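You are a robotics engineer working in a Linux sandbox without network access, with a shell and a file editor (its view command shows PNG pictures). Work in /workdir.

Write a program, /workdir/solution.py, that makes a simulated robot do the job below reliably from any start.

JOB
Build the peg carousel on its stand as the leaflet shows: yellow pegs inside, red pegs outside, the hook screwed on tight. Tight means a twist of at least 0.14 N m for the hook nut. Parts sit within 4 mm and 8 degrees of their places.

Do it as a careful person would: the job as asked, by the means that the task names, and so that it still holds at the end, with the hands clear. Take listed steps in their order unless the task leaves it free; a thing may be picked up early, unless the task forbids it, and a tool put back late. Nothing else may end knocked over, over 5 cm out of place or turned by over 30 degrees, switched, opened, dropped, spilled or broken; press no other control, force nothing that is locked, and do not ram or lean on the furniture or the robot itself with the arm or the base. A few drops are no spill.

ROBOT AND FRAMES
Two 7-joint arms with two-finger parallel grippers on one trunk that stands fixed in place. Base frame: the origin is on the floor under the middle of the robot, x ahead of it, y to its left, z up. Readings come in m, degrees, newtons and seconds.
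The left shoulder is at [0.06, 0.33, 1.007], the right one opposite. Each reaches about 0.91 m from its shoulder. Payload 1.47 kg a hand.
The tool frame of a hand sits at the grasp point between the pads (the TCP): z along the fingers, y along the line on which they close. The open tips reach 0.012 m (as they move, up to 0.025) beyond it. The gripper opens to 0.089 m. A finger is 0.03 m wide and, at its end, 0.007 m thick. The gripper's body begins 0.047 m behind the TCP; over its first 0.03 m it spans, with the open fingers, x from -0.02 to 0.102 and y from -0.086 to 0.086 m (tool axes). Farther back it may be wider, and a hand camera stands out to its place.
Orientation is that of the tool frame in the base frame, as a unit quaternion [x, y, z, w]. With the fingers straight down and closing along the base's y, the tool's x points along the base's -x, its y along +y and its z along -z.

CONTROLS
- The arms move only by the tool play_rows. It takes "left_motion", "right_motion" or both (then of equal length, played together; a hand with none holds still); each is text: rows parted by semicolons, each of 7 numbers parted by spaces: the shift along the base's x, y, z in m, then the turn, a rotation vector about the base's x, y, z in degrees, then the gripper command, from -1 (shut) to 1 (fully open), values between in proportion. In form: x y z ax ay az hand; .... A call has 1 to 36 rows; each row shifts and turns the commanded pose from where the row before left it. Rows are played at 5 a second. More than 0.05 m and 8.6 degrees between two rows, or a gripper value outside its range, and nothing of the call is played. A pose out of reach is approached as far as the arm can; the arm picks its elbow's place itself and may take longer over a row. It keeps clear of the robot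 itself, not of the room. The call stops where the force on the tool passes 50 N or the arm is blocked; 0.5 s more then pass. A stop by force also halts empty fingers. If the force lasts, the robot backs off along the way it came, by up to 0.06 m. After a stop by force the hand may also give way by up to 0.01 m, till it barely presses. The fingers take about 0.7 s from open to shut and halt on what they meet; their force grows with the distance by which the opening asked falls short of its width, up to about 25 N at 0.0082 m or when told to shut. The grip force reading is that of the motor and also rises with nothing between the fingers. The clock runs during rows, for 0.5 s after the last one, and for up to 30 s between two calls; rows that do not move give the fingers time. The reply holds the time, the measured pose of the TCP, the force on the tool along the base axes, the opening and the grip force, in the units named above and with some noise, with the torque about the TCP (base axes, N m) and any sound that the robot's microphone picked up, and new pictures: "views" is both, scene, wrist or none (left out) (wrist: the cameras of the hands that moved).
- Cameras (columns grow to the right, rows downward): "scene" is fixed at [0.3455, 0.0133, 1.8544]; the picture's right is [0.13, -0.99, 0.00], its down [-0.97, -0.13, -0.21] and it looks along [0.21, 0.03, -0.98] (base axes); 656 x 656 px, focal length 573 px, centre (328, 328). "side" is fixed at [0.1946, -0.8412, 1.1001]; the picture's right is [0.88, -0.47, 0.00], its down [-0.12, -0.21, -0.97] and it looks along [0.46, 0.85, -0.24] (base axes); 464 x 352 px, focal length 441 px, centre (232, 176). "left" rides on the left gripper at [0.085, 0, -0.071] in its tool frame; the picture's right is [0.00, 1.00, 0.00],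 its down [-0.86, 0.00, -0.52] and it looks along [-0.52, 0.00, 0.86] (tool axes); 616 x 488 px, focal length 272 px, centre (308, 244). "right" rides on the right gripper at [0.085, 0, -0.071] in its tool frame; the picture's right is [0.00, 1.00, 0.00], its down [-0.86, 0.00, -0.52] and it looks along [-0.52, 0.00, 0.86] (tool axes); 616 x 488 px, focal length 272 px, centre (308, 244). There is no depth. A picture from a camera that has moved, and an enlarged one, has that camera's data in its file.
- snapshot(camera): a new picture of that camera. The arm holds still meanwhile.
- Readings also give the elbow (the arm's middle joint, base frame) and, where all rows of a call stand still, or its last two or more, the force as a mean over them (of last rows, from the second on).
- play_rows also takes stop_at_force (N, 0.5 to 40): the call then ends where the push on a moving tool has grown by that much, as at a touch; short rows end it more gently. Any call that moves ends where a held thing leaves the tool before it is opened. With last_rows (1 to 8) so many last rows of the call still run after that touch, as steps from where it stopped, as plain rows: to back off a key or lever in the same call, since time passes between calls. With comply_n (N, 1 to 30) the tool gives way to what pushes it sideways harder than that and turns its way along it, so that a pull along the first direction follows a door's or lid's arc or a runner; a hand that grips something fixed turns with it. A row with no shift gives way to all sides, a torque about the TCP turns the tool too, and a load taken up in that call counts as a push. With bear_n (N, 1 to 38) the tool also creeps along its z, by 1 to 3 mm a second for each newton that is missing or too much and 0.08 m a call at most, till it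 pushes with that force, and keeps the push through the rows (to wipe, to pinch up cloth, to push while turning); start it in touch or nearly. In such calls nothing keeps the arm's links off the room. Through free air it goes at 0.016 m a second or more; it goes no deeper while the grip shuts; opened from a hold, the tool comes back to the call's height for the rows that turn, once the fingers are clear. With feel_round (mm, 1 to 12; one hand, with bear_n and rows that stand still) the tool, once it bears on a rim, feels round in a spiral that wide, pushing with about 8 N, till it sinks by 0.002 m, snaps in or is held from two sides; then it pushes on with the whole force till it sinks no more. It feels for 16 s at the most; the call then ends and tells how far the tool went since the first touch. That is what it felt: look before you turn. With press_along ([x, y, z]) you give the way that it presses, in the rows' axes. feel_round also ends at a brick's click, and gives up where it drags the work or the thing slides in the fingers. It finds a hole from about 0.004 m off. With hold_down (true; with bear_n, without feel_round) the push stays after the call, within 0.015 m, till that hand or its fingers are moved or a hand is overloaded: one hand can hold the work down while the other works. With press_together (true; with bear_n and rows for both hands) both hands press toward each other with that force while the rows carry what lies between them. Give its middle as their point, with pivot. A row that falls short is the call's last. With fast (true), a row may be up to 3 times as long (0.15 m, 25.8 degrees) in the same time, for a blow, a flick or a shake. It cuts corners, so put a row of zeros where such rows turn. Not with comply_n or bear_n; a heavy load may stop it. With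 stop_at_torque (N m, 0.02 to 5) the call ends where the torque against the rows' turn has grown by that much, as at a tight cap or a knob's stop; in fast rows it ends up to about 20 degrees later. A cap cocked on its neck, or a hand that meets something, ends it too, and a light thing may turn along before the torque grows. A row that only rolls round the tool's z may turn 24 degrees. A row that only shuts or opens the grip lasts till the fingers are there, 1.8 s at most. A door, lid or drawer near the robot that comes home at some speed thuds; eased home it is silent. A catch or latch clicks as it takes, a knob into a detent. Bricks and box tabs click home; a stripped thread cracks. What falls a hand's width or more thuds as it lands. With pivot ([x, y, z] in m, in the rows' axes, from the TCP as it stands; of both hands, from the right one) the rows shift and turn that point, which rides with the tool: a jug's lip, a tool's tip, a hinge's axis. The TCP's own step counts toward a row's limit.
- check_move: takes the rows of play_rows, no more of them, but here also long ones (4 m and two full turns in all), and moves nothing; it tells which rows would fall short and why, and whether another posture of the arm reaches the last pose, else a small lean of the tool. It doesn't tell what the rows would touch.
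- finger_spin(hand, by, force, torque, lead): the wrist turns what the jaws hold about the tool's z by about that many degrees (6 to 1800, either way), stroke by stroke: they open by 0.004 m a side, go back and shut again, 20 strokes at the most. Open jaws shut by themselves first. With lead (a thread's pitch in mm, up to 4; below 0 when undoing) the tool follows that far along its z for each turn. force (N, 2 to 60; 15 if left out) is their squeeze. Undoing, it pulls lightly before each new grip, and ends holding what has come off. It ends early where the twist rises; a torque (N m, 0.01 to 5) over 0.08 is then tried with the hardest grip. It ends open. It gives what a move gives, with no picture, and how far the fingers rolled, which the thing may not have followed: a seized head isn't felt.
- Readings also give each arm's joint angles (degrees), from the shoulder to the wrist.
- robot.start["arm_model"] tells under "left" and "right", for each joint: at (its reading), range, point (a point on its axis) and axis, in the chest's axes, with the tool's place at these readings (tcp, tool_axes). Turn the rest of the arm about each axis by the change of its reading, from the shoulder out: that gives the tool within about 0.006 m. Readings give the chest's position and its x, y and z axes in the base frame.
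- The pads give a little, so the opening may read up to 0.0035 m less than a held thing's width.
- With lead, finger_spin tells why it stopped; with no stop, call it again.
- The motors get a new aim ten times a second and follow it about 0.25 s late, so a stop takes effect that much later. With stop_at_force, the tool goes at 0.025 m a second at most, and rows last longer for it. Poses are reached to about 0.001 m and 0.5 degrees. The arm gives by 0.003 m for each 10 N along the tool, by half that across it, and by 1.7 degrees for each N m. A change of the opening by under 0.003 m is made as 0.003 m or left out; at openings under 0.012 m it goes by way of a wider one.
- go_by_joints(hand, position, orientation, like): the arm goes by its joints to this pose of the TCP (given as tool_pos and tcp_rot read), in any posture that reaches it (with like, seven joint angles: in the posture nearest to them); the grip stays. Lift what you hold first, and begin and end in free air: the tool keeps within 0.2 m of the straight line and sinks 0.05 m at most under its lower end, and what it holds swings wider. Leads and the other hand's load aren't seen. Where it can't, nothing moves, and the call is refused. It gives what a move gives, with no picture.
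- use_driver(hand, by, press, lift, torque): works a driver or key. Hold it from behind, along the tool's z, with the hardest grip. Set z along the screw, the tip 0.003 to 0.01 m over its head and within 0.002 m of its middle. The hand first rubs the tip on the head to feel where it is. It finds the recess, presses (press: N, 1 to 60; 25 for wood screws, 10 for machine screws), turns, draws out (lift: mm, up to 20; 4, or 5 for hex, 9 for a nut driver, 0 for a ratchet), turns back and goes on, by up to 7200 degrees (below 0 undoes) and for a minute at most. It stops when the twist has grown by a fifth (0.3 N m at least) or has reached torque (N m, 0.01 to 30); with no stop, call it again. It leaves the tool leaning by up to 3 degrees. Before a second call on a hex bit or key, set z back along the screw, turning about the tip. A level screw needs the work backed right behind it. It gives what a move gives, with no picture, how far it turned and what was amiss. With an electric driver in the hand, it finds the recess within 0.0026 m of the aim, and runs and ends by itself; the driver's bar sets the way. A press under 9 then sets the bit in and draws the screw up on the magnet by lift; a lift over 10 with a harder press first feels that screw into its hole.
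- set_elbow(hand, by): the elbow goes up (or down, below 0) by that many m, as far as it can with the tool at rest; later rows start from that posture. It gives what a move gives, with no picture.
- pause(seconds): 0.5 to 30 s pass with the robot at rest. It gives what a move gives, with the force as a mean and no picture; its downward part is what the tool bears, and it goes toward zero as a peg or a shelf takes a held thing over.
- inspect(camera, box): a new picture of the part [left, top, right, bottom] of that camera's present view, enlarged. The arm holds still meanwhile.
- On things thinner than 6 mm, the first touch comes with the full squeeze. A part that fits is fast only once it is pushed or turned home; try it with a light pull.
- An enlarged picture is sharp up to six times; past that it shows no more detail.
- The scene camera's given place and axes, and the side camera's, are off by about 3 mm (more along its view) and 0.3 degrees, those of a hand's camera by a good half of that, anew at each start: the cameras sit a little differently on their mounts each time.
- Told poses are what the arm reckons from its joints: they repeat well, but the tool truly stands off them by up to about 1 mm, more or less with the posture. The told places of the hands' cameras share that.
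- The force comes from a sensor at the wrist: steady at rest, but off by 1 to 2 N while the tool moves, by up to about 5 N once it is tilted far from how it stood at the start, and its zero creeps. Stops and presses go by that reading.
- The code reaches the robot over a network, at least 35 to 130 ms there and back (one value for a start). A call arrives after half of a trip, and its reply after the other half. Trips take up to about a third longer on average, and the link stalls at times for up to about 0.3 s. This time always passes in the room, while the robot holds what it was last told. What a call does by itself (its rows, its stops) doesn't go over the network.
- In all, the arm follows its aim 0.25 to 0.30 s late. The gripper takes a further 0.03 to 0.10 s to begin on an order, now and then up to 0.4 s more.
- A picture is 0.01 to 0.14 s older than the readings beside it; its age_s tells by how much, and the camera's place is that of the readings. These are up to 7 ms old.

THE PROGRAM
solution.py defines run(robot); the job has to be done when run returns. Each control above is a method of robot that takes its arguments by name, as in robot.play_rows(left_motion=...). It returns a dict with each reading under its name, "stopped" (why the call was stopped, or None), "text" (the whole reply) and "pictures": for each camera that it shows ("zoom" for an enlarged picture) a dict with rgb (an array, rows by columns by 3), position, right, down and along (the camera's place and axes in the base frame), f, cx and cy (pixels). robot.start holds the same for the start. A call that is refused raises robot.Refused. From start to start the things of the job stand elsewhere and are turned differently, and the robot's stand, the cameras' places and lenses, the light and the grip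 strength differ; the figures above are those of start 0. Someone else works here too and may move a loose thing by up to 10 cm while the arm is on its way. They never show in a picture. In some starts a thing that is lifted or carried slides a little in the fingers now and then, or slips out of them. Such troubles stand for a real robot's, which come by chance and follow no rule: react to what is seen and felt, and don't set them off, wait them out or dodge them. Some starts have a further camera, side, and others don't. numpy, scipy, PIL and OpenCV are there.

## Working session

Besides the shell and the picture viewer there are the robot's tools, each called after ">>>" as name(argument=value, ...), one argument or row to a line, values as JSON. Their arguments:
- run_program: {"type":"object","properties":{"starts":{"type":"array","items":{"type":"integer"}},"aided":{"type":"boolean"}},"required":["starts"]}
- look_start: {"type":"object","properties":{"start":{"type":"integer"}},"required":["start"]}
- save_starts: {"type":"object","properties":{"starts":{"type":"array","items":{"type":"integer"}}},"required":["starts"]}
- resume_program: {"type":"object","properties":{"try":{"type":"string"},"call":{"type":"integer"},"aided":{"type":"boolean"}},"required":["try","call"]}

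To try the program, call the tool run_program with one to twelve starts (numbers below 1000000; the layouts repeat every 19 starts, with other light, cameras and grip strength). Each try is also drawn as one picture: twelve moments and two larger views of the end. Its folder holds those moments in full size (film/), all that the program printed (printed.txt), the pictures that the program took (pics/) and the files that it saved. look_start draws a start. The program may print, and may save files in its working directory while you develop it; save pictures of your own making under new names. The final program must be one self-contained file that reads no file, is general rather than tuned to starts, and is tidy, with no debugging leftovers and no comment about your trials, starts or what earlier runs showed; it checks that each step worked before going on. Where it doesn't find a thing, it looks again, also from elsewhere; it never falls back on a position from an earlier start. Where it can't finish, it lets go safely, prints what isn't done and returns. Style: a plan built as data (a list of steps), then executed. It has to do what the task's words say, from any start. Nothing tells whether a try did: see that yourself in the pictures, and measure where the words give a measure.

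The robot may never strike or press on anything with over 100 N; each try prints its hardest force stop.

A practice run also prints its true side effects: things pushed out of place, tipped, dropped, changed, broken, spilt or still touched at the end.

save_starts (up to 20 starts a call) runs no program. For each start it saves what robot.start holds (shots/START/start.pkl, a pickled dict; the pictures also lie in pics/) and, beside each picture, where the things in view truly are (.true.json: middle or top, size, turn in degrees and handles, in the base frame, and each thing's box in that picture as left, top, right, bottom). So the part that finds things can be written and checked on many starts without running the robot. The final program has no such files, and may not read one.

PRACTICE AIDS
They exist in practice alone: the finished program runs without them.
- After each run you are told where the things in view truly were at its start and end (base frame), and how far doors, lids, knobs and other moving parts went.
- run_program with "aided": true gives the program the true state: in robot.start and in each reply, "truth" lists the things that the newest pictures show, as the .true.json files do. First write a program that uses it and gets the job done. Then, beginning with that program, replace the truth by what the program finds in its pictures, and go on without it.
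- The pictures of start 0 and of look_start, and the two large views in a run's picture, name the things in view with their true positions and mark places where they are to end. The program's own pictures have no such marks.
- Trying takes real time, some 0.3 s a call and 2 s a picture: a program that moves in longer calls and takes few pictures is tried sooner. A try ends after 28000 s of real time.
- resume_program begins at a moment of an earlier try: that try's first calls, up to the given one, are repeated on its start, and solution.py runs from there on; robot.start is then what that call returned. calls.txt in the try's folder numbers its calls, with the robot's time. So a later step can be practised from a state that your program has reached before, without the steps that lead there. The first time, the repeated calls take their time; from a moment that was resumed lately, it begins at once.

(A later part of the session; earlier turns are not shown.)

View /workdir/runs/045_start133/film.png

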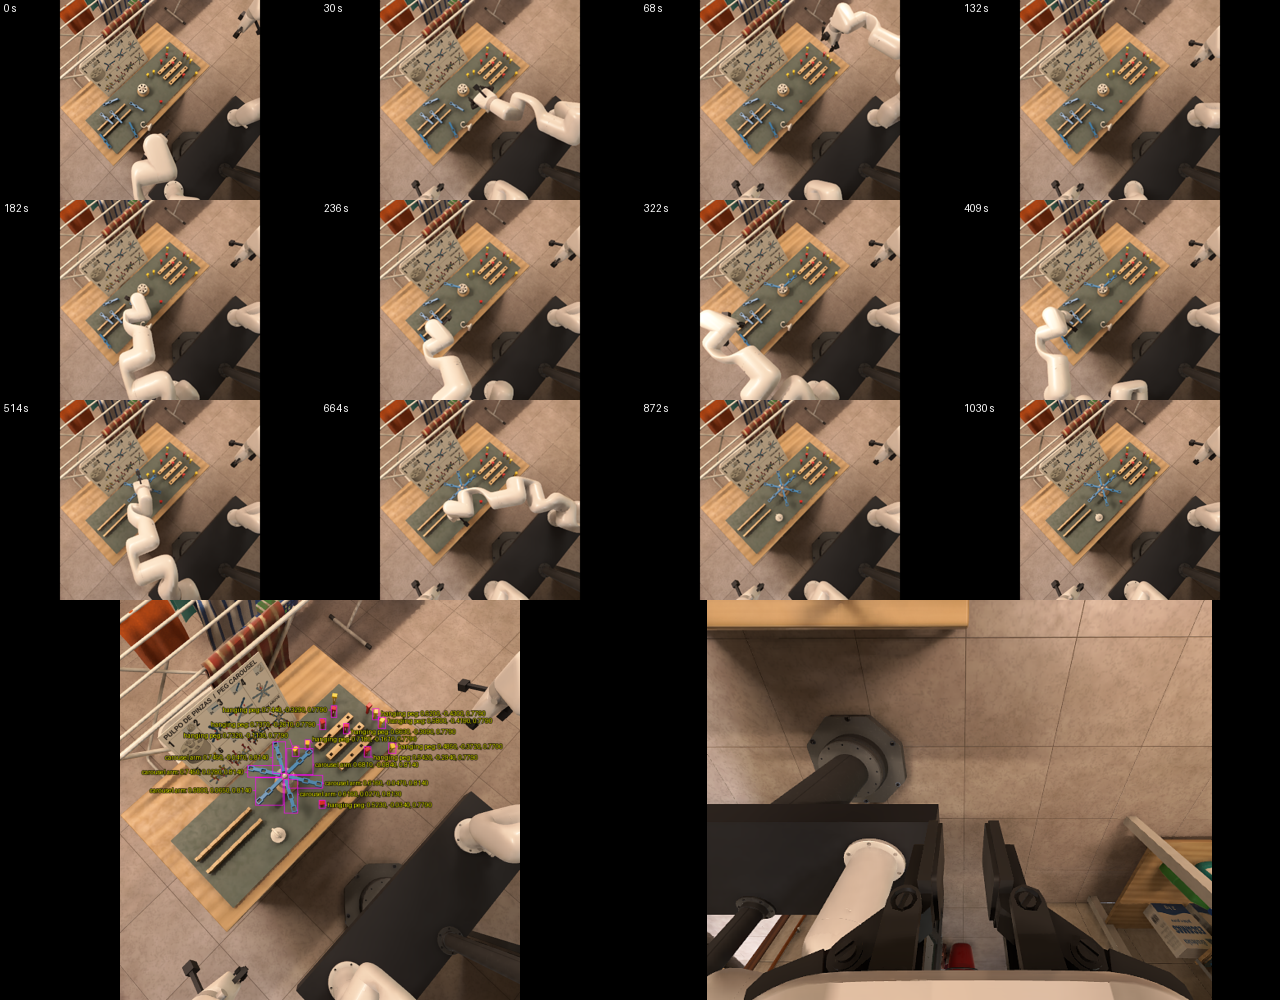

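```bash
cd /workdir && cat src/50_robot.py src/70_site.py
```

```text
# ---------------------------------------------------------------- the robot

FULL_OPENING = 0.089
HOVER = 0.075
ROLL = 135
HAND_CAMERA = pose(np.column_stack([(0, 1, 0), unit([-0.8563, 0, -0.5165]), unit([-0.5165, 0, 0.8563])]), (0.085, 0, -0.071))


def facing(yaw, pitch=0.0):
    """A tool orientation: its camera on the side of this heading, its fingers tipped that way by the pitch."""
    return turn(yaw, -pitch, 180)


class Camera:
    def __init__(self, rig, name, doubt, spread):
        self.rig, self.name, self.mount = rig, name, Mount(np.eye(4), doubt, spread)
        self.first = rig.robot.start["pictures"][name]

    def whole(self):
        """The camera's present field of view, without a new picture."""
        view = View(dict(self.first, rgb=np.zeros((8, 8, 3))), self.mount, self.rig.blockers(self.name))
        view.size = 2 * view.centre
        if self.name in HANDS:
            view.told = self.rig.hands[self.name].tool @ HAND_CAMERA
        return view

    def take(self, middle, zoom):
        size = np.array([self.first["cx"], self.first["cy"]]) * 2
        extent = size / np.clip(zoom, 1, 6)
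        corner = np.clip(middle - extent / 2, 0, size - extent)
        reply = self.rig.call("inspect", camera=self.name, box=[int(round(v)) for v in (*corner, *(corner + extent))])
        return View(reply["pictures"]["zoom"], self.mount, self.rig.blockers(self.name))

    def look(self, points, margin=0.012, tiles=1):
        """New enlarged pictures that together cover the points: up to so many tiles each way."""
        view = self.whole()
        pixels, depth = view.project(points)
        inside = view.shows(points)
        if not inside.any():
            return []
        pad = margin * view.f / depth[inside].min()
        low, high = np.maximum(pixels[inside].min(0) - pad, 0), np.minimum(pixels[inside].max(0) + pad, view.size)
        zoom = tiles / ((high - low) / view.size).max()
        extent = view.size / min(zoom, 6)
        counts = np.ceil((high - low) / extent - 1e-6).astype(int)
        middles = [low + (high - low) * (np.array(cell) + 0.5) / counts for cell in np.ndindex(*counts)]
        return [self.take(middle, zoom) for middle in middles if (abs(pixels[inside] - middle) < extent / 2).all(1).any()]


class Hand:
    """One arm with its gripper and camera; load is the part that it holds, at pose grip in the tool frame."""

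    def __init__(self, rig, name):
        start = rig.robot.start
        self.rig, self.name = rig, name
        self.chain = Chain(start["arm_model"][name], pose(np.array(start["chest axes"]).T, start["chest position"]))
        self.camera = Camera(rig, name, 0.7 * MM, stiffness(2 * MM, 0.2))
        self.asked = FULL_OPENING
        self.load, self.grip = None, None

    @property
    def other(self):
        return self.rig.hands[OTHER[self.name]]

    def reading(self, name):
        return np.array(self.rig.readings[f"{self.name}_{name}"])

    @property
    def tool(self):
        return pose(Rotation.from_quat(self.reading("tcp_rot")).as_matrix(), self.reading("tool_pos"))

    @property
    def shape(self):
        return gripper_shape(int(round(self.reading("opening") / MM)))

    @property
    def bodies(self):
        return [(self.shape, self.tool), *self.chain.bodies(self.reading("joint angles"))]

    def room(self, clutter, T, most=0.02):
        """The headroom and the spacing that the gripper and its load would have at tool pose T."""
        bodies = [(self.shape, T)] + ([(self.load.kind.shape, T @ self.grip)] if self.load else [])
        return np.min([(min(most, clutter.headroom(*body)), clutter.spacing(*body, most)) for body in bodies], axis=0)

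    def rows(self, poses):
        steps = [twist_between(A, B) for A, B in zip([self.tool, *poses], poses)] or [np.zeros(6)]
        return [" ".join(f"{v:.5f}" for v in (*s[:3], *np.degrees(s[3:]), 2 * self.asked / FULL_OPENING - 1)) for s in steps]

    def play(self, poses, opening=None, **options):
        """One row to each pose, with the new opening from half way on; returns why the arm stopped early, if it did."""
        rows = self.rows(poses)[:max(0, min(len(poses) // 2, len(poses) - 5))]
        self.asked = self.asked if opening is None else np.clip(opening, 0, FULL_OPENING)
        rows += self.rows(poses)[len(rows):]
        for first in range(0, len(rows), 36):
            stopped = self.rig.call("play_rows", **{f"{self.name}_motion": ";".join(rows[first:first + 36])}, **options)["stopped"]
            if self.load:
                self.load.pose = self.tool @ self.grip
                if not self.holds:
                    lost, self.load = self.load, None
                    self.rig.missed.append(lost.middle)
                    raise Setback(f"the {lost.kind.name} slipped out of the fingers")
            if stopped:
                return stopped
        return None

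    def move(self, *goals, step=0.02, **options):
        """Goes along straight lines through the goals."""
        path = [self.tool]
        for goal in goals:
            path += sweep(path[-1], goal, step=step)
        return self.play(eased(path), **options)

    def home_in(self, goal):
        """Goes to a pose, and repeats what the friction of the joints has left of the way."""
        self.move(goal)
        for _ in range(3):
            left = np.linalg.norm((self.tool - goal)[:2, 3])
            if left > 5 * MM:
                raise Setback(f"the {self.name} hand does not get to its place")
            if left > 0.7 * MM:
                self.play([goal])

    @property
    def holds(self):
        """Whether the fingers, told to shut, stand on something."""
        return self.asked == 0 and self.reading("opening") > 2.5 * MM

    def seize(self, part, grip):
        """Shuts the fingers on a part, which they centre and square up."""
        self.play([], 0.0)
        found, width = self.reading("opening") / MM, grip.width
        if not max(width - 4.5, 2.5) < found < width + 2:
            self.play([], (max(width, found) + 8) * MM)
            raise Setback(f"the {part.kind.name} measured {found:.0f} mm in the fingers instead of {width}")
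        off = twist_between(np.eye(4), inverse(self.tool) @ part.pose @ inverse(grip.pose))
        self.load, self.grip = part, nudged(np.eye(4), off * (1, 0, 1, 0, 1, 0)) @ grip.pose

    def release(self, opening):
        self.load = None
        self.play([], opening * MM)

    def reaches(self, poses, margin=3):
        return np.isfinite(self.chain.solve(np.array(poses), margin)[1])

    def inward(self, T):
        return units((self.chain.shoulder - T[:3, 3]) * (1, 1, 0))

    def drawn_in(self, T):
        """The pose, brought as much nearer to the shoulder as is needed to reach it."""
        poses = [shifted(T, self.inward(T) * d) for d in np.arange(0, 0.1, 0.005)]
        return poses[self.reaches(poses, 4).argmax()]

    def withdraw(self, back, far=HOVER):
        """Moves along back; the later part may slant inward to stay within reach."""
        self.move(*(self.drawn_in(shifted(self.tool, back * far * k / 3)) for k in (1, 2, 3)), step=0.012)

    def can_follow(self, path):
        joints, awkward = self.chain.solve(np.array(path), margin=3)
        rolls = np.r_[self.reading("joint angles")[6], joints[:, 6]]
        return np.isfinite(awkward[2:]).all() and abs(np.diff(rolls)).max() < 90

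    def route(self, goal, clutter, margin=0.015):
        """The lowest way to the goal, up, across and down, that the arm can follow with room to spare."""
        start = self.tool
        ends = [(T[:3, 3], self.room(clutter, T, margin)) for T in (start, goal)]

        def clear(T):
            wanted = [np.minimum(room, 0.7 * room) - MM + 0.1 * np.linalg.norm(T[:3, 3] - end) for end, room in ends]
            return (self.room(clutter, T, margin) >= np.minimum(margin, np.minimum(*wanted))).all()

        def aloft(T, height, back):
            return shifted(T, UP * max(0, height - T[2, 3]) + back * self.inward(T))

        lowest = min(start[2, 3], goal[2, 3])
        for back, rise in itertools.product((0, 0.04, 0.1, -0.06), np.arange(0, 0.25, 0.03)):
            up, down = aloft(start, lowest + rise, back), aloft(goal, lowest + rise, back)
            for turns in (0, 1, -1):
                legs = ((start, up, 0), (up, down, turns), (down, goal, 0))
                path = [start] + [T for A, B, n in legs if A is up or not np.allclose(A, B) for T in sweep(A, B, n)]
                if self.can_follow(path):
                    if all(map(clear, path[1:])):
                        return path
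                    break
        return None

    def travel(self, goal, clutter, opening=None):
        path = self.route(goal, clutter)
        if path is None:
            raise Setback(f"the {self.name} arm has no free way")
        stopped = self.play(eased(path) + [goal], opening)
        if stopped:
            raise Setback(f"the {self.name} arm was stopped on its way: {stopped}")

    def swing(self, goal):
        """Goes by the joints into the posture that suits the goal best; tells whether it could."""
        joints = self.chain.solve(goal[None], margin=3)[0][0]
        try:
            self.rig.call("go_by_joints", hand=self.name, position=goal[:3, 3].tolist(), like=joints.tolist(),
                          orientation=Rotation.from_matrix(goal[:3, :3]).as_quat().tolist())
        except self.rig.robot.Refused:
            return False
        return True

    @property
    def rest(self):
        return pose(facing(0), self.chain.shoulder * (1, 1.55, 1) + (0.27, 0, 0))

    def vantage(self, target, way, distance, clutter):
        """A tool pose from which the camera sees the target, as nearly as may be from the given way."""
        tools = []
        for yaw, pitch in itertools.product(range(0, 360, 15), range(-30, 51, 10)):
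            camera = pose(facing(yaw, pitch)) @ HAND_CAMERA
            sight = camera[:3, :3] @ unit([0, -0.1, 1])
            tools.append((pose(facing(yaw, pitch), target - distance * sight - camera[:3, 3]), -sight @ way))
        tools, match = map(np.array, zip(*tools))
        joints, awkward = self.chain.solve(tools)
        cost = 4 * np.arccos(match.clip(-1, 1)) + awkward + abs(joints[:, 6] - self.reading("joint angles")[6]) / 400
        for k in np.argsort(cost)[:np.isfinite(cost).sum()]:
            if self.room(clutter, tools[k]).min() >= 0.015:
                return tools[k]
        return None


class Rig:
    """The robot with its latest readings, and the places where parts have gone missing."""

    def __init__(self, robot):
        self.robot, self.readings, self.missed = robot, dict(robot.start), []
        self.hands = {name: Hand(self, name) for name in HANDS}
        self.scene = Camera(self, "scene", 1.5 * MM, stiffness((3 * MM, 3 * MM, 6 * MM), 0.3))

    def call(self, control, **arguments):
        reply = getattr(self.robot, control)(**arguments)
        self.readings.update(reply)
        return reply

    def blockers(self, camera):
        """The robot's bodies that may hide things from the named camera."""
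        bodies = []
        for name, hand in self.hands.items():
            if name == camera:
                mirrored = 2 * bool(hand.load)  # the pads reflect what they hold, which blurs its edges there
                bodies.append((gripper_shape(int(round(hand.reading("opening") / MM)) - mirrored, False), hand.tool))
            else:
                bodies += hand.bodies
        return bodies


# ---------------------------------------------------------------- what is where

class Site:
    """The robot at the bench, with what it knows of the loose parts and of the carousel so far."""

    def __init__(self, robot):
        self.rig = Rig(robot)
        self.hands = list(self.rig.hands.values())
        self.bench, self.loose, self.missed = None, [], self.rig.missed
        self.surveys = self.setbacks = 0
        self.hub = Seat(HUBS, None, np.eye(4))
        self.arm_seats = arms = [Seat(ARMS, self.hub, slot) for slot in SLOTS]
        self.groups = {"every other slot": arms[::2], "the slots between": arms[1::2],
                       "the stud": [Seat(HOOKS, self.hub, pose(None, (0, 0, 0.012)))],
                       "the inner holes": [Seat(YELLOW_PEGS, arm, pose(None, (0.054, 0, 0.012))) for arm in arms],
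                       "the outer holes": [Seat(RED_PEGS, arm, pose(None, (0.100, 0, 0.012))) for arm in arms]}
        self.seats = [seat for group in self.groups.values() for seat in group]

    @property
    def parts(self):
        return self.loose + [seat.part for seat in self.seats if seat.part]

    @property
    def spokes(self):
        """Points that span the carousel's arms."""
        return carry(self.bench.hub, prism(circle(130, 12), [12]) * MM)

    def others(self, *parts):
        """All known bodies but these parts."""
        left_out = [part.kind.shape for part in parts if part.kind is HUBS]
        return [body for body in self.bench.bodies if body[0] not in left_out] + [p.body for p in self.parts if p not in parts]

    def clutter(self, *without):
        return Clutter(self.others(*without), self.bench.ground)

    def airspace(self, hand):
        """What a travelling hand keeps clear of: also the other hand and any part that is not where it was."""
        load = [hand.other.load.body] if hand.other.load else []
        return Clutter(self.others() + hand.other.bodies + load, self.bench.above_loose)

    def go(self, hand, goal, opening=None):
        """Travels to the goal; where no straight way suits the arm, by way of its rest."""
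        if hand.route(goal, self.airspace(hand)) is None:
            self.retire(hand)
            above = raised(goal, max(0, self.bench.mat[2, 3] + 0.27 - goal[2, 3]))
            if hand.route(goal, self.airspace(hand)) is None and np.isfinite(hand.chain.solve(above[None], 3)[1][0]):
                hand.swing(above)
        hand.travel(goal, self.airspace(hand), opening)

    def retire(self, hand):
        """Takes a hand to its rest, where it hides nothing and is in nobody's way."""
        if np.linalg.norm(hand.tool[:3, 3] - hand.rest[:3, 3]) < 0.01:
            return
        if self.bench and hand.route(hand.rest, self.airspace(hand)):
            hand.travel(hand.rest, self.airspace(hand))
        elif self.bench:
            hand.move(raised(hand.tool, max(0.0, self.bench.mat[2, 3] + 0.27 - hand.tool[2, 3])))
        if abs(hand.reading("joint angles") - hand.chain.solve(hand.rest[None])[0][0]).max() > 25 and not hand.swing(hand.rest):
            hand.move(pose(hand.tool[:3, :3], blend(hand.tool, hand.rest, 0.5)[:3, 3]))
            hand.swing(hand.rest)

    def watch(self, hand, target, azimuth, elevation, distance):
        """Brings the hand's camera to look at the target; tells whether it could."""
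        self.retire(hand.other)
        goal = hand.vantage(target, way(side_of(hand.name) * azimuth, elevation), distance, self.airspace(hand))
        if goal is not None:
            with suppress(Setback):
                self.go(hand, goal, FULL_OPENING)
                return True
        return False

    def find_bench(self):
        """Finds the hub and the mat, and on them and on the finger pads how the cameras sit."""
        if self.hub.part:
            return
        cameras = [self.rig.scene, *(hand.camera for hand in self.hands)]
        for camera in cameras:
            camera.mount.offset = np.eye(4)
        for camera in cameras[:1] + cameras:
            view = camera.take(camera.whole().centre, 1)
            hub, likeness = spot(HUB_FACE, "light", view, (0.62, 0, 0.82), (0.25, 0.35), range(0, 60, 6))
            if likeness > 0.55:
                break
        else:
            raise Setback("the hub is not in sight")
        mat = spot(BARE_MAT, "mat", view, hub[:3, 3] - UP * HUB_HEIGHT, (0.1, 0.1), np.arange(-6, 7, 1.5))[0]
        self.bench = Bench(hub, mat)
        wide, close = [view], self.rig.scene.look(carry(hub, HUB.corners))
        for hand, (azimuth, elevation, distance) in itertools.product(self.hands, ((170, 62, 0.33), (110, 55, 0.19))):
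            if self.watch(hand, hub[:3, 3], azimuth - 15 * (self.setbacks % 3), elevation, distance):
                wide.append(hand.camera.take(hand.camera.whole().centre, 1))
                close += hand.camera.look(carry(hub, HUB.corners), 0.004)
        for view in wide[::-1]:
            view.balance(self.bench.grid(range(-150, 151, 20), range(-420, 421, 20)))
        self.bench = measured_bench(self.bench, close, wide, [view for view in wide if view.mount is not cameras[0].mount])
        self.hub.part = Part(HUBS, self.bench.hub)

    def refit(self, part, views, reaches=(2, 1, 0, 0), **options):
        """Measures a known part anew; tells whether the views bear it out."""
        found = fit(part.kind.shape, part.kind.colour, part.pose, views, self.others(part), reaches, **options)
        part.score = found.score
        if found.score > 0.4:
            part.pose = found.pose
        return found.score > 0.4

    def about_hub(self, degrees):
        axis = pose(None, self.bench.hub[:3, 3])
        return axis @ pose(turn(degrees)) @ inverse(axis)

    def follow(self, part, found):
        """Notes how the carousel has turned on its stand, or shifted by more than a camera errs, from one part of it."""
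        shift = (found - part.pose)[:3, 3] * (1, 1, 0)
        shift *= part.kind is HUBS and np.linalg.norm(shift) > 3 * MM
        moved = shifted(self.about_hub(heading(found[:3, 0] @ part.pose[:3, :3])), shift)
        self.bench = Bench(shifted(self.bench.hub, shift), self.bench.mat)
        for seat in (self.hub, *self.seats):
            if seat.part:
                seat.part.pose = moved @ seat.part.pose

    def sight(self, host, views, loads):
        """The fit of the hub or of one of its arms; if it is sure, the carousel is taken to be where it shows it."""
        prior, fits = stiffness(1.5 * MM, (0.7, 1, 2) if host.kind is ARMS else (0.2, 0.2, 2)), []
        for wide, yaw in itertools.product(((), (7, 5, 4)), (0, 2.5, -2.5, 5, -5)):
            fits.append(fit(host.kind.shape, host.kind.colour, self.about_hub(yaw) @ host.pose, views,
                            self.others(host) + loads, (*wide, 3, 2, 1, 0, 0, 0), prior, doubt=0.1 * MM))
            if fits[-1].score > 0.75 or fits[-1].expected < 35:
                break
        best = max(fits, key=lambda f: f.score)
        log("   host", [round(f.score, 2) for f in fits], best.expected, tw(host.pose, best.pose))
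        if best.sure:
            self.follow(host, best.pose)
        return best

    def tipped(self, toward, degrees):
        """The hub's pose when the carousel has tipped toward a point, over the rim on which it stands."""
        hub = self.hub.part.pose
        out = unit((toward - hub[:3, 3]) * (1, 1, 0))
        rim = pose(None, hub[:3, 3] + 0.02 * out - 0.035 * UP)
        return rim @ pose(spin(np.cross(UP, out) * np.radians(degrees))) @ inverse(rim) @ hub

    def sight_carousel(self, views):
        """The hub's pose as the views have its six arms, fitted as one, if they show them."""
        hub, others = self.hub.part.pose, self.others(*(seat.part for seat in self.arm_seats))
        guesses = [self.about_hub(yaw) @ hub for yaw in (0, -4, 4)] + [self.tipped(seat.pose[:3, 3], 6) for seat in self.arm_seats]
        fits = [fit(STAR, "blue", T, views, others, (10, 7, 5, 4, 3, 2, 1, 1, 0, 0), stiffness(3 * MM, 3), doubt=0.1 * MM) for T in guesses]
        best = max(fits, key=lambda f: f.merit)
        log("   star", [round(f.score, 2) for f in fits], best.expected, tw(self.hub.part.pose, best.pose))
        _FITS.append((STAR, best, others)); shot("star")
        return best.pose if best.score > 0.25 and best.expected > 300 else None

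    def glance(self, hand):
        """A picture of the carousel past the hand's load."""
        view = hand.camera.look(self.spokes)[0]
        view.blockers.append(hand.load.body)
        return view

    def moved_share(self, before, after, moved):
        """How much of the way to another pose of its hub the carousel has gone between two glances; NaN if unseen."""
        hub, seated = self.hub.part.pose, [seat.part for seat in self.seats if seat.part]
        points = np.vstack([visible_edges(*part.body, before, self.others(part), 2)[0] for part in seated])
        points = (points[:, None] + np.vstack([np.eye(3), -np.eye(3)]) * MM).reshape(-1, 3)
        shares = np.linspace(0, 1, 5)
        places = [carry(blend(hub, moved, share) @ inverse(hub), points) for share in shares]
        seen = after.shows(places[0]) & after.shows(places[-1])
        if seen.sum() < 100:
            return np.nan

        def colours(view, at):
            return sample(cv2.GaussianBlur(view.rgb, (0, 0), 1.5), view.project(at[seen])[0][None])

        unlike = [abs(colours(after, at) - colours(before, points)).mean() for at in places]
        log("   unlike", np.round(unlike, 1), seen.sum())
        return shares[np.argmin(unlike)]

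    def lacking(self, kind):
        return kind.count - sum(part.kind is kind for part in self.parts)

    def look_around(self, point):
        """Pictures of the table about a point, from three sides."""
        hand = self.rig.hands["left" if point[1] > 0 else "right"]
        ring = carry(pose(None, point), box(range(-240, 241, 30), range(-270, 271, 30), (0, 60)) * MM)
        ring = ring[self.bench.over_table(ring) & ~self.bench.by_leaflet(ring)]
        views = []
        for azimuth, elevation in ((100, 50), (175, 62), (-100, 50)):
            if self.watch(hand, point, azimuth + 25 * ((self.surveys + 1) % 3 - 1), elevation, 0.36):
                views += hand.camera.look(ring, tiles=2)
        return views

    def survey(self):
        """Checks the known loose parts from above, and looks around until all the others are found."""
        for hand in self.hands:
            self.retire(hand)
        above = self.rig.scene.look(self.bench.grid(range(-207, 231, 40), range(-510, 511, 40), (-9, 60)), tiles=3)
        steady = stiffness(0.5 * MM, 0.5)
        for part in list(self.loose):
            seen = fit(part.kind.shape, part.kind.colour, part.pose, above, self.others(part), (2, 1, 0, 0), steady)
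            if seen.expected > 15 and seen.score < 0.45:
                self.lose(part)
        halves, ends = list(self.bench.grid([0], (270, -270))), list(self.bench.grid((-90, 90), (100, -100)))
        missed = [np.r_[point[:2].clip(halves[1][:2] - 0.13, halves[0][:2] + 0.13), halves[0][2]] for point in self.missed]
        views = list(above)
        for points in (missed[:2], halves, None, ends[:2], ends[2:]):
            doubtful = [part for part in self.loose if part.score < SURE]
            if not doubtful and not any(map(self.lacking, KINDS)):
                break
            points = [part.middle for part in doubtful[:2]] if points is None else points
            views += [view for point in points for view in self.look_around(point)]
            if points:
                self.search(views)
        self.missed.clear()
        self.surveys += 1
        if any(map(self.lacking, KINDS)) and self.setbacks < 2:
            raise Setback("not all the parts are in sight")

    def search(self, views):
        """Finds the lacking parts in the views: first in the seats at which one went missing, then anywhere."""
        self.loose = [part for part in self.loose if part.score >= SURE]
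        for seat in self.seats:
            if not seat.part and self.lacking(seat.kind) and any(np.linalg.norm(point - seat.pose[:3, 3]) < 0.06 for point in self.missed):
                best = best_fit(seat.kind, [raised(seat.pose @ twin, 4 * MM) for twin in seat.kind.twins], views, self.others())
                log("   in seat?", seat.kind.name, round(best.score, 2), best.expected, np.round(seat.misfit(best.pose), 3))
                if best.sure and seat.holds(best.pose):
                    seat.part = Part(seat.kind, best.pose, best.score)
        found = []
        for kind in filter(self.lacking, KINDS):
            found += find_parts(kind, views, self.bench, self.others())[:self.lacking(kind)]
            self.loose += [part for part in found if part.kind is kind]
        for part in found:
            self.refit(part, views)
        for part, seat in itertools.product(found, self.seats):
            if seat.kind is part.kind and not seat.part and seat.holds(part.pose):
                seat.part = part
                self.loose.remove(part)

    def lose(self, part):
        """Forgets where a part is, but not where to look for it first."""
        self.missed.append(part.middle)
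        self.loose = [other for other in self.loose if other is not part]
```

```bash
cd /workdir && cat dev/common.py; grep -n "SETBACK\|plan\|survey \|refit arm" runs/045_start133/diag.txt | head -70 | cut -c1-230; cat src/66_planner.py
```

```text
import sys,glob,json,pickle,os,time
for _f in sorted(glob.glob('/workdir/src/*.py')): exec(compile(open(_f).read(),_f,'exec'))
sys.path.insert(0,'/workdir/dev')
from mont import montage
np.set_printoptions(precision=4,suppress=True,linewidth=170)
def picture(f):
    j=json.load(open(f[:-4]+'.json'));j['rgb']=cv2.imread(f)[...,::-1].copy();return j
def draw(view,items,sc=1,im=None):
    im=cv2.resize(view.rgb[...,::-1].astype('u1'),None,fx=sc,fy=sc,interpolation=cv2.INTER_CUBIC) if im is None else im
    for shape,T,*rest in items:
        w,n,o=visible_edges(shape,T,view,rest[0] if rest else (),1)
        for p,k in zip(view.project(w)[0],o): cv2.circle(im,tuple(((p*sc-.5)*16).astype(int)),12,(0,255,0) if k else (255,0,255),-1,cv2.LINE_AA,4)
    return im
def ypr(T): return np.round(Rotation.from_matrix(T[:3,:3]).as_euler('ZYX',degrees=True),2)
def readlog(d):
    L=[];f=open(d+'/log.pk','rb')
    while True:
        try: L.append(pickle.load(f))
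        except EOFError: return L
class Fake:
    class Refused(Exception): pass
    def __init__(s,start): s.start=start
def decode(p): return dict(p,rgb=cv2.imdecode(p['rgb'],1))
def load_views(d,lo=0,hi=10**9):
    L=readlog(d);rig=Rig(Fake(L[0][3]));V=[]
    for n,name,k,rep,t in L[1:]:
        if n>hi: break
        rig.readings.update(rep)
        if name=='inspect' and n>=lo:
            cam=rig.scene if k['camera']=='scene' else rig.hands[k['camera']].camera
            v=View(decode(rep['pictures']['zoom']),cam.mount,rig.blockers(cam.name));v.cam=cam.name;v.n=n;v.zoom=v.f/cam.first['f'];V.append(v)
    return rig,V
_h=open('/workdir/dev/hook.py').read()
exec(_h[_h.index('def tw('):_h.index('def save(')]+_h[_h.index('def restore('):_h.index('def _wrap(')])
def job_at(run,n):
    d=glob.glob('/workdir/runs/'+run+'*')[0];L=readlog(d);j=Job(Fake(L[0][3]))
    for m,name,k,rep,t in L[1:]:
        if m<=n: j.rig.readings.update(rep)
    c=max(int(os.path.basename(f)[:-3]) for f in glob.glob(d+'/ck/*') if int(os.path.basename(f)[:-3])<=n)
    restore(j,pickle.load(open(d+'/ck/%d.pk'%c,'rb')));return j
class Replay:
    """returns the logged replies in order, whatever is asked"""
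    class Refused(Exception): pass
    def __init__(s,run,first=1):
        s.L=readlog(glob.glob('/workdir/runs/'+run)[0]);s.start=s.L[0][3];s.k=first
    def __getattr__(s,name):
        def f(**k):
            while s.L[s.k][1]!=name and name in('inspect',) or name=='inspect' and s.L[s.k][2]['camera']!=k['camera']: s.k+=1
            if s.L[s.k][1]!=name: return {'stopped':None}
            rep=dict(s.L[s.k][3]);s.k+=1
            if 'pictures' in rep: rep['pictures']={c:decode(p) for c,p in rep['pictures'].items()}
            return rep
        return f
def log(*a): pass
def shot(*a): pass
_FITS=[]
def mm(T): return (twist_between(np.eye(4),T)*[1e3,1e3,1e3,57.3,57.3,57.3]).round(2)
8:[92 150] survey arm[80, 82, 85, 90, 91, 91] yellow peg[86, 89, 89, 90, 90, 94] red peg[87, 90, 91, 93, 97, 97] hook[90]
11:[96 180]    refit arm 0.87 243 [-0.3  0.8  0.1  0.1  0.1  0. ]
16:[107 199]    refit arm 0.89 253 [ 0.2  0.3 -0.1 -0.8  0.2  0.3]
18:[107 199] plan ('arm', array([0.579, 0.221, 0.77 ]), array([161.,  13.,  -4.]), 'l [12, 0, 6] ax1 f1 p345 op14 lean5 c0.5', '->', 30, 'l [12, 0, 6] ax1 f1 p345 op10 lean15 c2.0', []) 6.5s
19:[109 208]    refit arm 0.98 247 [ 0.1 -1.   0.1 -0.1 -0.  -0.1]
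32:[122 230] plan ('arm', array([0.55 , 0.281, 0.77 ]), array([103.,  11.,  -1.]), 'l [12, 0, 6] ax1 f1 p345 op14 lean4 c0.6', '->', -91, 'l [12, 0, 6] ax1 f1 p345 op10 lean15 c2.0', []) 3.8s
33:[124 236]    refit arm 0.96 253 [ 0.2 -1.  -0.   0.7 -0.3 -0.1]
46:[137 258] plan ('arm', array([0.661, 0.305, 0.774]), array([ 6.,  0., -0.]), 'l [12, 0, 6] ax1 f1 p0 op10 lean0 c1.9', '->', 149, 'l [12, 0, 6] ax1 f1 p0 op12 lean0 c0.7', []) 1.3s
47:[139 268]    refit arm 0.77 276 [ 0.9 -0.4 -0.6 -0.1 -0.3 -0.1]
48:[139 268] SETBACK in recognise : the arm has another side up than it seemed
54:[163 290] survey arm[82, 87, 91, 91] yellow peg[86, 89, 89, 90, 90, 94] red peg[87, 90, 91, 93, 97, 97] hook[90]
56:[163 290] plan ('arm', array([0.661, 0.305, 0.774]), array([ 6.,  0., -0.]), 'l [12, 0, 6] ax1 f1 p0 op10 lean0 c1.9', '->', 149, 'l [12, 0, 6] ax1 f1 p0 op12 lean0 c0.9', []) 1.3s
57:[165 304]    refit arm 0.78 279 [ 1.3 -0.4 -0.7 -0.1 -0.3 -0. ]
58:[165 304] SETBACK in recognise : the arm has another side up than it seemed
64:[189 330] survey arm[76, 82, 91, 91] yellow peg[86, 89, 89, 90, 90, 94] red peg[87, 90, 91, 93, 97, 97] hook[90]
66:[189 330] plan ('arm', array([0.661, 0.305, 0.775]), array([ 6.,  0., -1.]), 'l [12, 0, 6] ax1 f1 p0 op10 lean1 c2.2', '->', 149, 'l [12, 0, 6] ax1 f1 p0 op12 lean0 c1.2', []) 1.2s
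67:[191 340]    refit arm 0.78 277 [ 0.9 -0.2 -0.7  0.  -0.2  0. ]
68:[191 340] SETBACK in recognise : the arm has another side up than it seemed
74:[215 363] survey arm[82, 87, 91, 91] yellow peg[86, 89, 89, 90, 90, 94] red peg[87, 90, 91, 93, 97, 97] hook[90]
76:[215 363] plan ('arm', array([0.661, 0.305, 0.774]), array([ 6.,  0., -0.]), 'l [12, 0, 6] ax1 f1 p0 op10 lean0 c2.7', '->', 149, 'l [12, 0, 6] ax1 f1 p0 op12 lean0 c1.4', []) 1.3s
77:[217 373]    refit arm 0.79 275 [ 1.2 -0.5 -0.6  0.1 -0.2 -0. ]
78:[217 373] SETBACK in recognise : the arm has another side up than it seemed
84:[241 394] survey arm[82, 87, 91, 91] yellow peg[86, 89, 89, 90, 90, 94] red peg[87, 90, 91, 93, 97, 97] hook[90]
86:[241 394] plan ('arm', array([0.66 , 0.305, 0.774]), array([ 6.,  0., -0.]), 'l [12, 0, 6] ax1 f1 p0 op9 lean0 c3.6', '->', 149, 'l [12, 0, 6] ax1 f1 p0 op12 lean0 c1.9', []) 1.8s
87:[243 409]    refit arm 0.79 273 [ 1.3 -0.5 -0.6 -0.  -0.3 -0.1]
100:[265 437] survey arm[82, 91, 91] yellow peg[86, 89, 89, 90, 90, 94] red peg[87, 90, 91, 93, 97, 97] hook[90]
102:[265 437] plan ('arm', array([0.662, 0.414, 0.77 ]), array([172.,  11.,  -0.]), 'l [54, 0, 6] ax1 f1 p345 op14 lean4 c0.4', '->', 89, 'l [54, 0, 6] ax1 f1 p345 op14 lean15 c6.3', []) 2.4s
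103:[267 445]    refit arm 0.98 281 [-1.1 -0.6 -0.   0.1 -0.5  0. ]
116:[280 465] plan ('arm', array([0.623, 0.258, 0.771]), array([ 0., -0., -0.]), 'l [54, 0, 6] ax1 f1 p0 op14 lean0 c1.7', '->', -151, 'l [54, 0, 6] ax1 f1 p0 op14 lean0 c5.7', []) 3.5s
117:[282 472]    refit arm 0.85 269 [ 1.  -0.5 -0.1 -0.4 -0.2 -0.1]
132:[296 498] plan ('arm', array([0.767, 0.165, 0.77 ]), array([65., 11., -0.]), 'l [12, 0, 6] ax1 f-1 p45 op14 lean34 c1.5', '->', -31, 'l [12, 0, 6] ax1 f-1 p45 op11 lean45 c6.9', []) 2.2s
133:[298 503]    refit arm 0.91 264 [-0.3 -0.3 -0.6  0.2 -0.2  0.2]
148:[329 539] survey arm[] yellow peg[86, 89, 89, 90, 90, 94] red peg[87, 90, 91, 93, 97, 97] hook[90]
150:[329 539] plan ('hook', array([0.451, 0.141, 0.768]), array([116.,  22.,  97.]), 'l [-15, 15, 6] ax2 f-1 p60 op12 lean10 c0.4', '->', 0, 'r [0, 0, 57] ax1 f1 p0 op14 lean0 c0.6', [np.float64(3.2)]) 10.2s
159:[346 595] SETBACK in go : the right arm has no free way
170:[364 632] survey arm[] yellow peg[86, 89, 89, 90, 90, 94] red peg[87, 90, 91, 93, 97, 97] hook[99]
172:[364 632] plan ('hook', array([0.559, 0.151, 0.749]), array([-0.,  0., -0.]), 'r [0, 0, 57] ax1 f1 p0 op14 lean0 c0.1', '->', 0, 'r [0, 0, 57] ax1 f1 p0 op14 lean0 c0.6', []) 1.7s
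175:[371 656] SETBACK in go : the right arm has no free way
186:[389 692] survey arm[] yellow peg[86, 89, 89, 90, 90, 94] red peg[87, 90, 91, 93, 97, 97] hook[95]
188:[389 692] plan ('hook', array([0.56 , 0.149, 0.749]), array([ 1.,  0., -0.]), 'r [0, 0, 57] ax1 f1 p0 op14 lean0 c0.4', '->', 0, 'r [0, 0, 57] ax1 f1 p0 op14 lean0 c0.9', []) 1.4s
191:[396 716] SETBACK in go : the right arm has no free way
204:[416 754] survey arm[] yellow peg[86, 89, 89, 90, 90, 94] red peg[87, 90, 91, 93, 97, 97] hook[114]
206:[416 754] plan ('hook', array([0.559, 0.151, 0.75 ]), array([-135.,   -0.,   -0.]), 'r [0, 0, 57] ax1 f1 p0 op14 lean0 c1.7', '->', 0, 'r [0, 0, 57] ax1 f1 p0 op14 lean0 c1.3', []) 1.7s
209:[423 777] SETBACK in go : the right arm has no free way
220:[441 813] survey arm[] yellow peg[86, 89, 89, 90, 90, 94] red peg[87, 90, 91, 93, 97, 97] hook[100]
222:[441 813] plan ('hook', array([0.559, 0.15 , 0.749]), array([ 0.,  0., -0.]), 'r [0, 0, 57] ax1 f-1 p0 op14 lean0 c1.7', '->', 0, 'r [0, 0, 57] ax1 f-1 p0 op14 lean0 c1.9', []) 1.6s
225:[448 835] SETBACK in go : the right arm has no free way
236:[466 872] survey arm[] yellow peg[86, 89, 89, 90, 90, 94] red peg[87, 90, 91, 93, 97, 97] hook[95]
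238:[466 872] plan ('hook', array([0.558, 0.15 , 0.75 ]), array([-180.,   -1.,   -0.]), 'r [0, 0, 57] ax1 f1 p0 op14 lean1 c1.9', '->', 0, 'r [0, 0, 57] ax1 f1 p0 op14 lean0 c3.5', []) 1.8s
241:[473 894] SETBACK in go : the right arm has no free way
252:[491 929] survey arm[] yellow peg[86, 89, 89, 90, 90, 94] red peg[87, 90, 91, 93, 97, 97] hook[117]
254:[491 929] plan ('hook', array([0.558, 0.15 , 0.75 ]), array([-136.,   -0.,   -0.]), 'r [0, 0, 57] ax1 f1 p0 op14 lean0 c2.4', '->', 0, 'r [0, 0, 57] ax1 f1 p0 op14 lean0 c1.4', []) 1.8s
257:[498 951] SETBACK in go : the right arm has no free way
268:[516 986] survey arm[] yellow peg[86, 89, 89, 90, 90, 94] red peg[87, 90, 91, 93, 97, 97] hook[114]
270:[516 986] plan ('hook', array([0.559, 0.151, 0.75 ]), array([-136.,   -0.,   -0.]), 'r [0, 0, 57] ax1 f1 p0 op14 lean0 c1.8', '->', 0, 'r [0, 0, 57] ax1 f1 p0 op14 lean0 c2.6', []) 1.5s
273:[523 1008] SETBACK in go : the right arm has no free way


# ---------------------------------------------------------------- planning a part's way

MOUTH = prism(circle(14, 8)[:-1], [3]) * MM
STRAIGHT_UP = (np.zeros(3),)
SLIDES = (*STRAIGHT_UP, *(turn(a)[:, 0] * d + UP * 2 * MM for d in (0.02, 0.04, 0.07) for a in range(0, 360, 30)))


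def way_out(T, slide):
    """Poses on the way of something that slides from pose T and is then lifted."""
    shares = np.linspace(0, 1, 1 + round(np.linalg.norm(slide) / 0.01))[1:]
    return [shifted(T, slide * share) for share in shares] + [raised(shifted(T, slide), d) for d in (0.012, 0.025, 0.045, 0.06, HOVER)]


@dataclass(eq=False)
class Hold:
    """A hand on a part at a station: the fingers, opened to so many mm, come from or go so far along back."""
    station: object
    grip: Grip
    tool: np.ndarray
    opening: int
    back: np.ndarray
    far: float
    slide: np.ndarray
    cost: float

    @property
    def hand(self):
        return self.station.hand


class Station:
    """The ways in which one hand can hold a part where it lies or is to go; target is that part or seat.

    With a cant the pads meet the part askew by so many degrees, and square it up as they shut.
    Slides are the ways along which the part has room to be drawn out before it is lifted.
    """

    def __init__(self, hand, target, at, clutter, extra=0.0, grips=None, cant=0, slides=STRAIGHT_UP):
        at = raised(at, max(0, -clutter.headroom(target.kind.shape, at)))
        self.hand, self.target, self.pose, self.clutter, self.cant, self.slides = hand, target, at, clutter, cant, slides
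        self.grips, self.holds, askew = grips or target.kind.grips, {}, turn(roll=cant)
        self.tools = np.array([at @ inverse(grip.pose) @ pose(askew, grip.touch - askew @ grip.touch) for grip in self.grips])
        leans = np.degrees(np.arccos(-self.tools[:, 2, 2].clip(-1, 1)))
        self.rough = np.where(leans < 70, extra + (leans / 40) ** 2 + [grip.cost for grip in self.grips], np.inf)
        if isinstance(target, Seat):
            self.rough += [seating_cost(target.kind, grip) for grip in self.grips]
        possible = np.isfinite(self.rough)
        joints, awkward = hand.chain.solve(self.tools[possible])
        self.rough[possible] += awkward
        if isinstance(target, Seat) and target.kind is HOOKS:
            self.rough[possible] += ramp(hand.chain.roll(joints), 25 - ROLL, 85 - ROLL) * 3

    @cached_property
    def with_part(self):
        return self.clutter.plus((self.target.kind.shape, self.pose))

    def hold(self, index):
        """The hold with this grip, or None if the fingers have no room."""
        if index not in self.holds:
            self.holds[index] = self.find_hold(self.grips[index], self.tools[index], self.rough[index])
        return self.holds[index]

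    def find_hold(self, grip, tool, cost):
        shut = gripper_shape(grip.width)
        headroom = self.clutter.headroom(shut, tool)
        if headroom < 1.2 * MM or self.clutter.spacing(shut, tool, 2 * MM) < 1.2 * MM:
            return None
        widest = self.with_part.spacing(gripper_shape(grip.width + 14), tool, 7 * MM)
        opening = grip.width + int(np.clip(7.5 + widest / MM, 4, 14))
        shape = gripper_shape(opening)
        upward = unit(UP - tool[:3, 1] * tool[2, 1])
        ways = [self.way_in(shape, tool, back) for back in (upward, -tool[:3, 2])[:1 + (upward @ tool[:3, 2] > -0.99)]]
        room, back, far = max(ways, key=lambda option: option[0] + option[1][2] * MM)
        for slide in self.slides if room >= MM else ():
            if apart(self.clutter, [(shut, T) for T in way_out(tool, slide)], 3 * MM if slide.any() else MM):
                room = min(room, *(self.clutter.spacing(shut, T, 7 * MM) for T in way_out(tool, slide)[::2]))
                break
        else:
            return None
        if isinstance(self.target, Seat):
            hovers = [shifted(tool, back * 0.02), raised(tool, self.target.kind.entry + 0.008)]
        else:
            hovers = [shifted(tool, back * far), shifted(tool, slide), shifted(tool, slide + UP * 0.05)]
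        if not self.hand.reaches(hovers, 4).all():
            return None
        cost += 4 * ramp(room, 6 * MM, 0) ** 2 + 0.5 * ramp(headroom, 3 * MM, 1 * MM) + 20 * (np.linalg.norm(slide) + far - HOVER)
        if isinstance(self.target, Seat):
            cost += 3 * self.clutter.hidden((hovers[1] @ HAND_CAMERA)[:3, 3], carry(self.target.pose, MOUTH)).mean()
        return Hold(self, grip, tool, opening, back, far, slide, cost)

    def way_in(self, opened, tool, back):
        """The room that the open fingers have along back, and from how far out they can come down from above."""
        room = 7 * MM
        for far in (0, 0.012, 0.027, 0.05, HOVER, 0.095, 0.115, 0.135):
            hover = shifted(tool, back * far)
            room = min(room, self.with_part.spacing(opened, hover, 7 * MM))
            if room < MM or far >= HOVER and apart(self.with_part, [(opened, raised(hover, d)) for d in (0.02, 0.05)], 4 * MM):
                return room, back, far
        return 0, back, far

    def ranked(self):
        return np.argsort(self.rough)[:np.isfinite(self.rough).sum()]


def seating_cost(kind, grip):
    """What speaks against pushing a part into its seat with this grip."""
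    (_, _, z), axis, flip, pitch = grip.family
    if kind is HOOKS:
        return 0 if z > 50 and pitch == 0 and grip.offset == (0, 18) else np.inf
    if kind is ARMS:
        return max(0, within(grip.pose, grip.touch)[0] / 0.009 - 1) + 2 * (flip < 0) if axis == Y else np.inf
    return 1.0 * (axis != Y) + 0.5 * (20 < pitch < 70) if z > 0 else np.inf


def best_holds(stations, count):
    """The best holds at these stations, one of each family at the most."""
    options = sorted(((s.rough[k], n, k) for n, s in enumerate(stations) for k in s.ranked()))
    best = {}
    for rough, number, index in options:
        station = stations[number]
        family = number, station.grips[index].family
        if family in best and best[family].cost <= rough:
            continue
        if len(best) >= count and sorted(hold.cost for hold in best.values())[count - 1] <= rough:
            break
        hold = station.hold(index)
        if hold and (family not in best or hold.cost < best[family].cost):
            best[family] = hold
    return sorted(best.values(), key=lambda hold: hold.cost)[:count]


@dataclass(eq=False)
class Pass:
    """A part goes, at this pose, to the taker's grip."""
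    pose: np.ndarray
    taker: Hand
    grip: Grip
    cost: float


@dataclass(eq=False)
class Transfer:
    pick: Hold
    place: Hold
    passes: tuple = ()

    @property
    def cost(self):
        return self.pick.cost + self.place.cost + sum(step.cost for step in self.passes)


def direct_transfer(picks, places):
    """The best way with one grip from any of the picks to any of the places."""
    pairs = [(pick, place) for pick in picks for place in places if pick.hand is place.hand]
    rough = np.array([pick.rough + place.rough for pick, place in pairs], ndmin=2)
    best = None
    for flat in np.argsort(rough, axis=None)[:np.isfinite(rough).sum()]:
        pair, index = divmod(flat, rough.shape[1])
        if best and best.cost <= rough[pair, index]:
            break
        first = pairs[pair][0].hold(index)
        last = first and pairs[pair][1].hold(index)
        if last and (not best or first.cost + last.cost < best.cost):
            best = Transfer(first, last)
    return best


def apart(clutter, bodies, least):
    return all(clutter.spacing(*body, least) >= least for body in bodies)


PRESS_HOVER = 0.05


def fingertip_poses(hand, point, clutter):
    """The best tool poses that have the shut fingertips on a point, as (cost, hand, pose, the arm's bodies)."""
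    turns = np.array(list(itertools.product(range(0, 360, 15), (0, 15, -15, 30, -30, 45, -45))))
    tools = np.array([pose(facing(*t), point - facing(*t) @ (-13 * np.sign(t[1]), 0, finger_tip(0)) * MM) for t in turns])
    joints, awkward = hand.chain.solve(tools, 6)
    cost = awkward + (turns[:, 1] / 35) ** 2 + abs(joints[:, 6] - hand.reading("joint angles")[6]) / 300
    shut, options = gripper_shape(0), []
    for k in np.argsort(cost)[:np.isfinite(cost).sum()]:
        ends = [raised(tools[k], z) for z in (-0.004, PRESS_HOVER / 2, PRESS_HOVER)]
        if hand.reaches(ends).all() and all(clutter.spacing(shut, T, 5 * MM) > 4 * MM for T in ends):
            options.append((cost[k], hand, tools[k], [(shut, tools[k]), *hand.chain.bodies(joints[k])[1:]]))
    return options[:60]


def pressing_poses(hands, points, clutter):
    """A hand and its tool pose for each of one or two points that are to be pressed together, if there are any."""
    best, chosen = np.inf, None
    for order in itertools.permutations(hands, len(points)):
        firsts, *seconds = [fingertip_poses(hand, point, clutter) for hand, point in zip(order, points)]
        for cost, hand, tool, bodies in firsts:
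            if not seconds and cost < best:
                best, chosen = cost, {hand: tool}
            taken = seconds and cost < best and Clutter(bodies, None)
            for more, other, other_tool, other_bodies in seconds[0] if taken else ():
                if cost + more >= best:
                    break
                room = min(taken.spacing(*body, 0.05) for body in other_bodies)
                if room > 0.015 and (total := cost + more + 2 * ramp(room, 0.05, 0.015)) < best:
                    best, chosen = total, {hand: tool, other: other_tool}
    return chosen


PASS_PLAY = 12


@lru_cache(None)
def passing_room(shape, given, taken):
    """The least room between two grippers, and between them and the part, while it changes hands."""
    if given.pose[2, :3] @ taken.pose[2, :3] > 0.3:
        return 0.0
    room = 0.01
    for still, moving in ((given, taken), (taken, given)):
        other = carry(moving.pose @ inverse(still.pose), gripper_shape(still.width).cloud)
        other = other[np.linalg.norm(other, axis=1) < 0.25]
        opened = gripper_shape(moving.width + PASS_PLAY)
        for back in (0, 0.02, 0.045, HOVER):
            room = min(room, opened.distance(other + UP * back).min(),
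                       2 * opened.distance(carry(moving.pose, shape.cloud) + UP * back).min())
            if room < 4 * MM:
                return room
    return room


def meeting(kind, giver, given, taker, taken, clutter, spots):
    """The best pass between two hands with these grips, if there is one."""
    room = passing_room(kind.shape, given, taken)
    if room < 4 * MM:
        return None
    a, b = given.pose[2, :3], taken.pose[2, :3]
    across = unit(a - b) * side_of(taker.name)
    down = unit(a + b + 1e-3 * (given.pose[0, :3] - across * (across @ given.pose[0, :3])))
    frame = np.column_stack([np.cross(down, across), across, -down])
    turns = [turn(yaw, 0, roll) @ turn(0, pitch) @ frame.T for yaw, roll, pitch in
             itertools.product((0, -25, 25), (0, -20, 20), (0, -20, -45, 20))]
    poses = np.array([pose(R, spot - R @ kind.shape.middle) for R in turns for spot in spots])
    cost, postures = 0, []
    for hand, grip in ((giver, given), (taker, taken)):
        tools = poses @ inverse(grip.pose)
        joints, awkward = hand.chain.solve(tools)
        cost = cost + awkward + hand.chain.solve(tools @ pose(None, -UP * HOVER), margin=8)[1] + ramp(tools[:, 2, 2], -0.5, 0.3)
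        postures.append((hand, grip, tools, joints))
    cost = cost / 2 + 4 * (poses[:, 2, 3] - poses[:, 2, 3].min())
    for k in np.argsort(cost)[:min(12, np.isfinite(cost).sum())]:
        shapes = [(gripper_shape(grip.width + PASS_PLAY), tools[k]) for _, grip, tools, _ in postures]
        one, two = (hand.chain.bodies(joints[k])[2:] for hand, _, _, joints in postures)
        if all(clutter.gap(*body) >= 0.015 for body in shapes + [(kind.shape, poses[k])]) and apart(Clutter(one, None), two, 0.02):
            return Pass(poses[k], taker, taken, 3 + cost[k] + 2 * ramp(room, 10 * MM, 4 * MM))
    return None


def passed_transfer(picks, places, clutter, spots):
    """The best way from any of the picks to any of the places by one pass between the hands, or else by two."""
    kind = picks[0].target.kind
    firsts, lasts = ([hold for name in HANDS for hold in best_holds([s for s in stations if s.hand.name == name], 24)]
                     for stations in (picks, places))
    pairs, best = sorted(itertools.product(firsts, lasts), key=lambda pair: pair[0].cost + pair[1].cost), None
    meet = lru_cache(None)(lambda *holds: meeting(kind, *holds, clutter, spots))
    for first, last in pairs:
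        if best and best.cost <= first.cost + last.cost + 3.5:
            break
        step = first.hand is not last.hand and meet(first.hand, first.grip, last.hand, last.grip)
        if step and (not best or first.cost + last.cost + step.cost < best.cost):
            best = Transfer(first, last, (step,))
    between = {grip.family: grip for grip in sorted(kind.grips, key=lambda grip: -grip.cost) if grip.family[3] % 45 == 0}
    between = sorted(between.values(), key=lambda grip: grip.cost)
    for first, last in [pair for pair in pairs if pair[0].hand is pair[1].hand][:20]:
        hand, other = first.hand, first.hand.other
        for grip in between:
            if best and best.cost <= first.cost + last.cost + grip.cost + 8:
                break
            there = passing_room(kind.shape, grip, last.grip) >= 4 * MM and meet(hand, first.grip, other, grip)
            back = there and meet(other, grip, hand, last.grip)
            if back and (not best or first.cost + last.cost + there.cost + back.cost < best.cost):
                best = Transfer(first, last, (there, back))
                break
    return best
```

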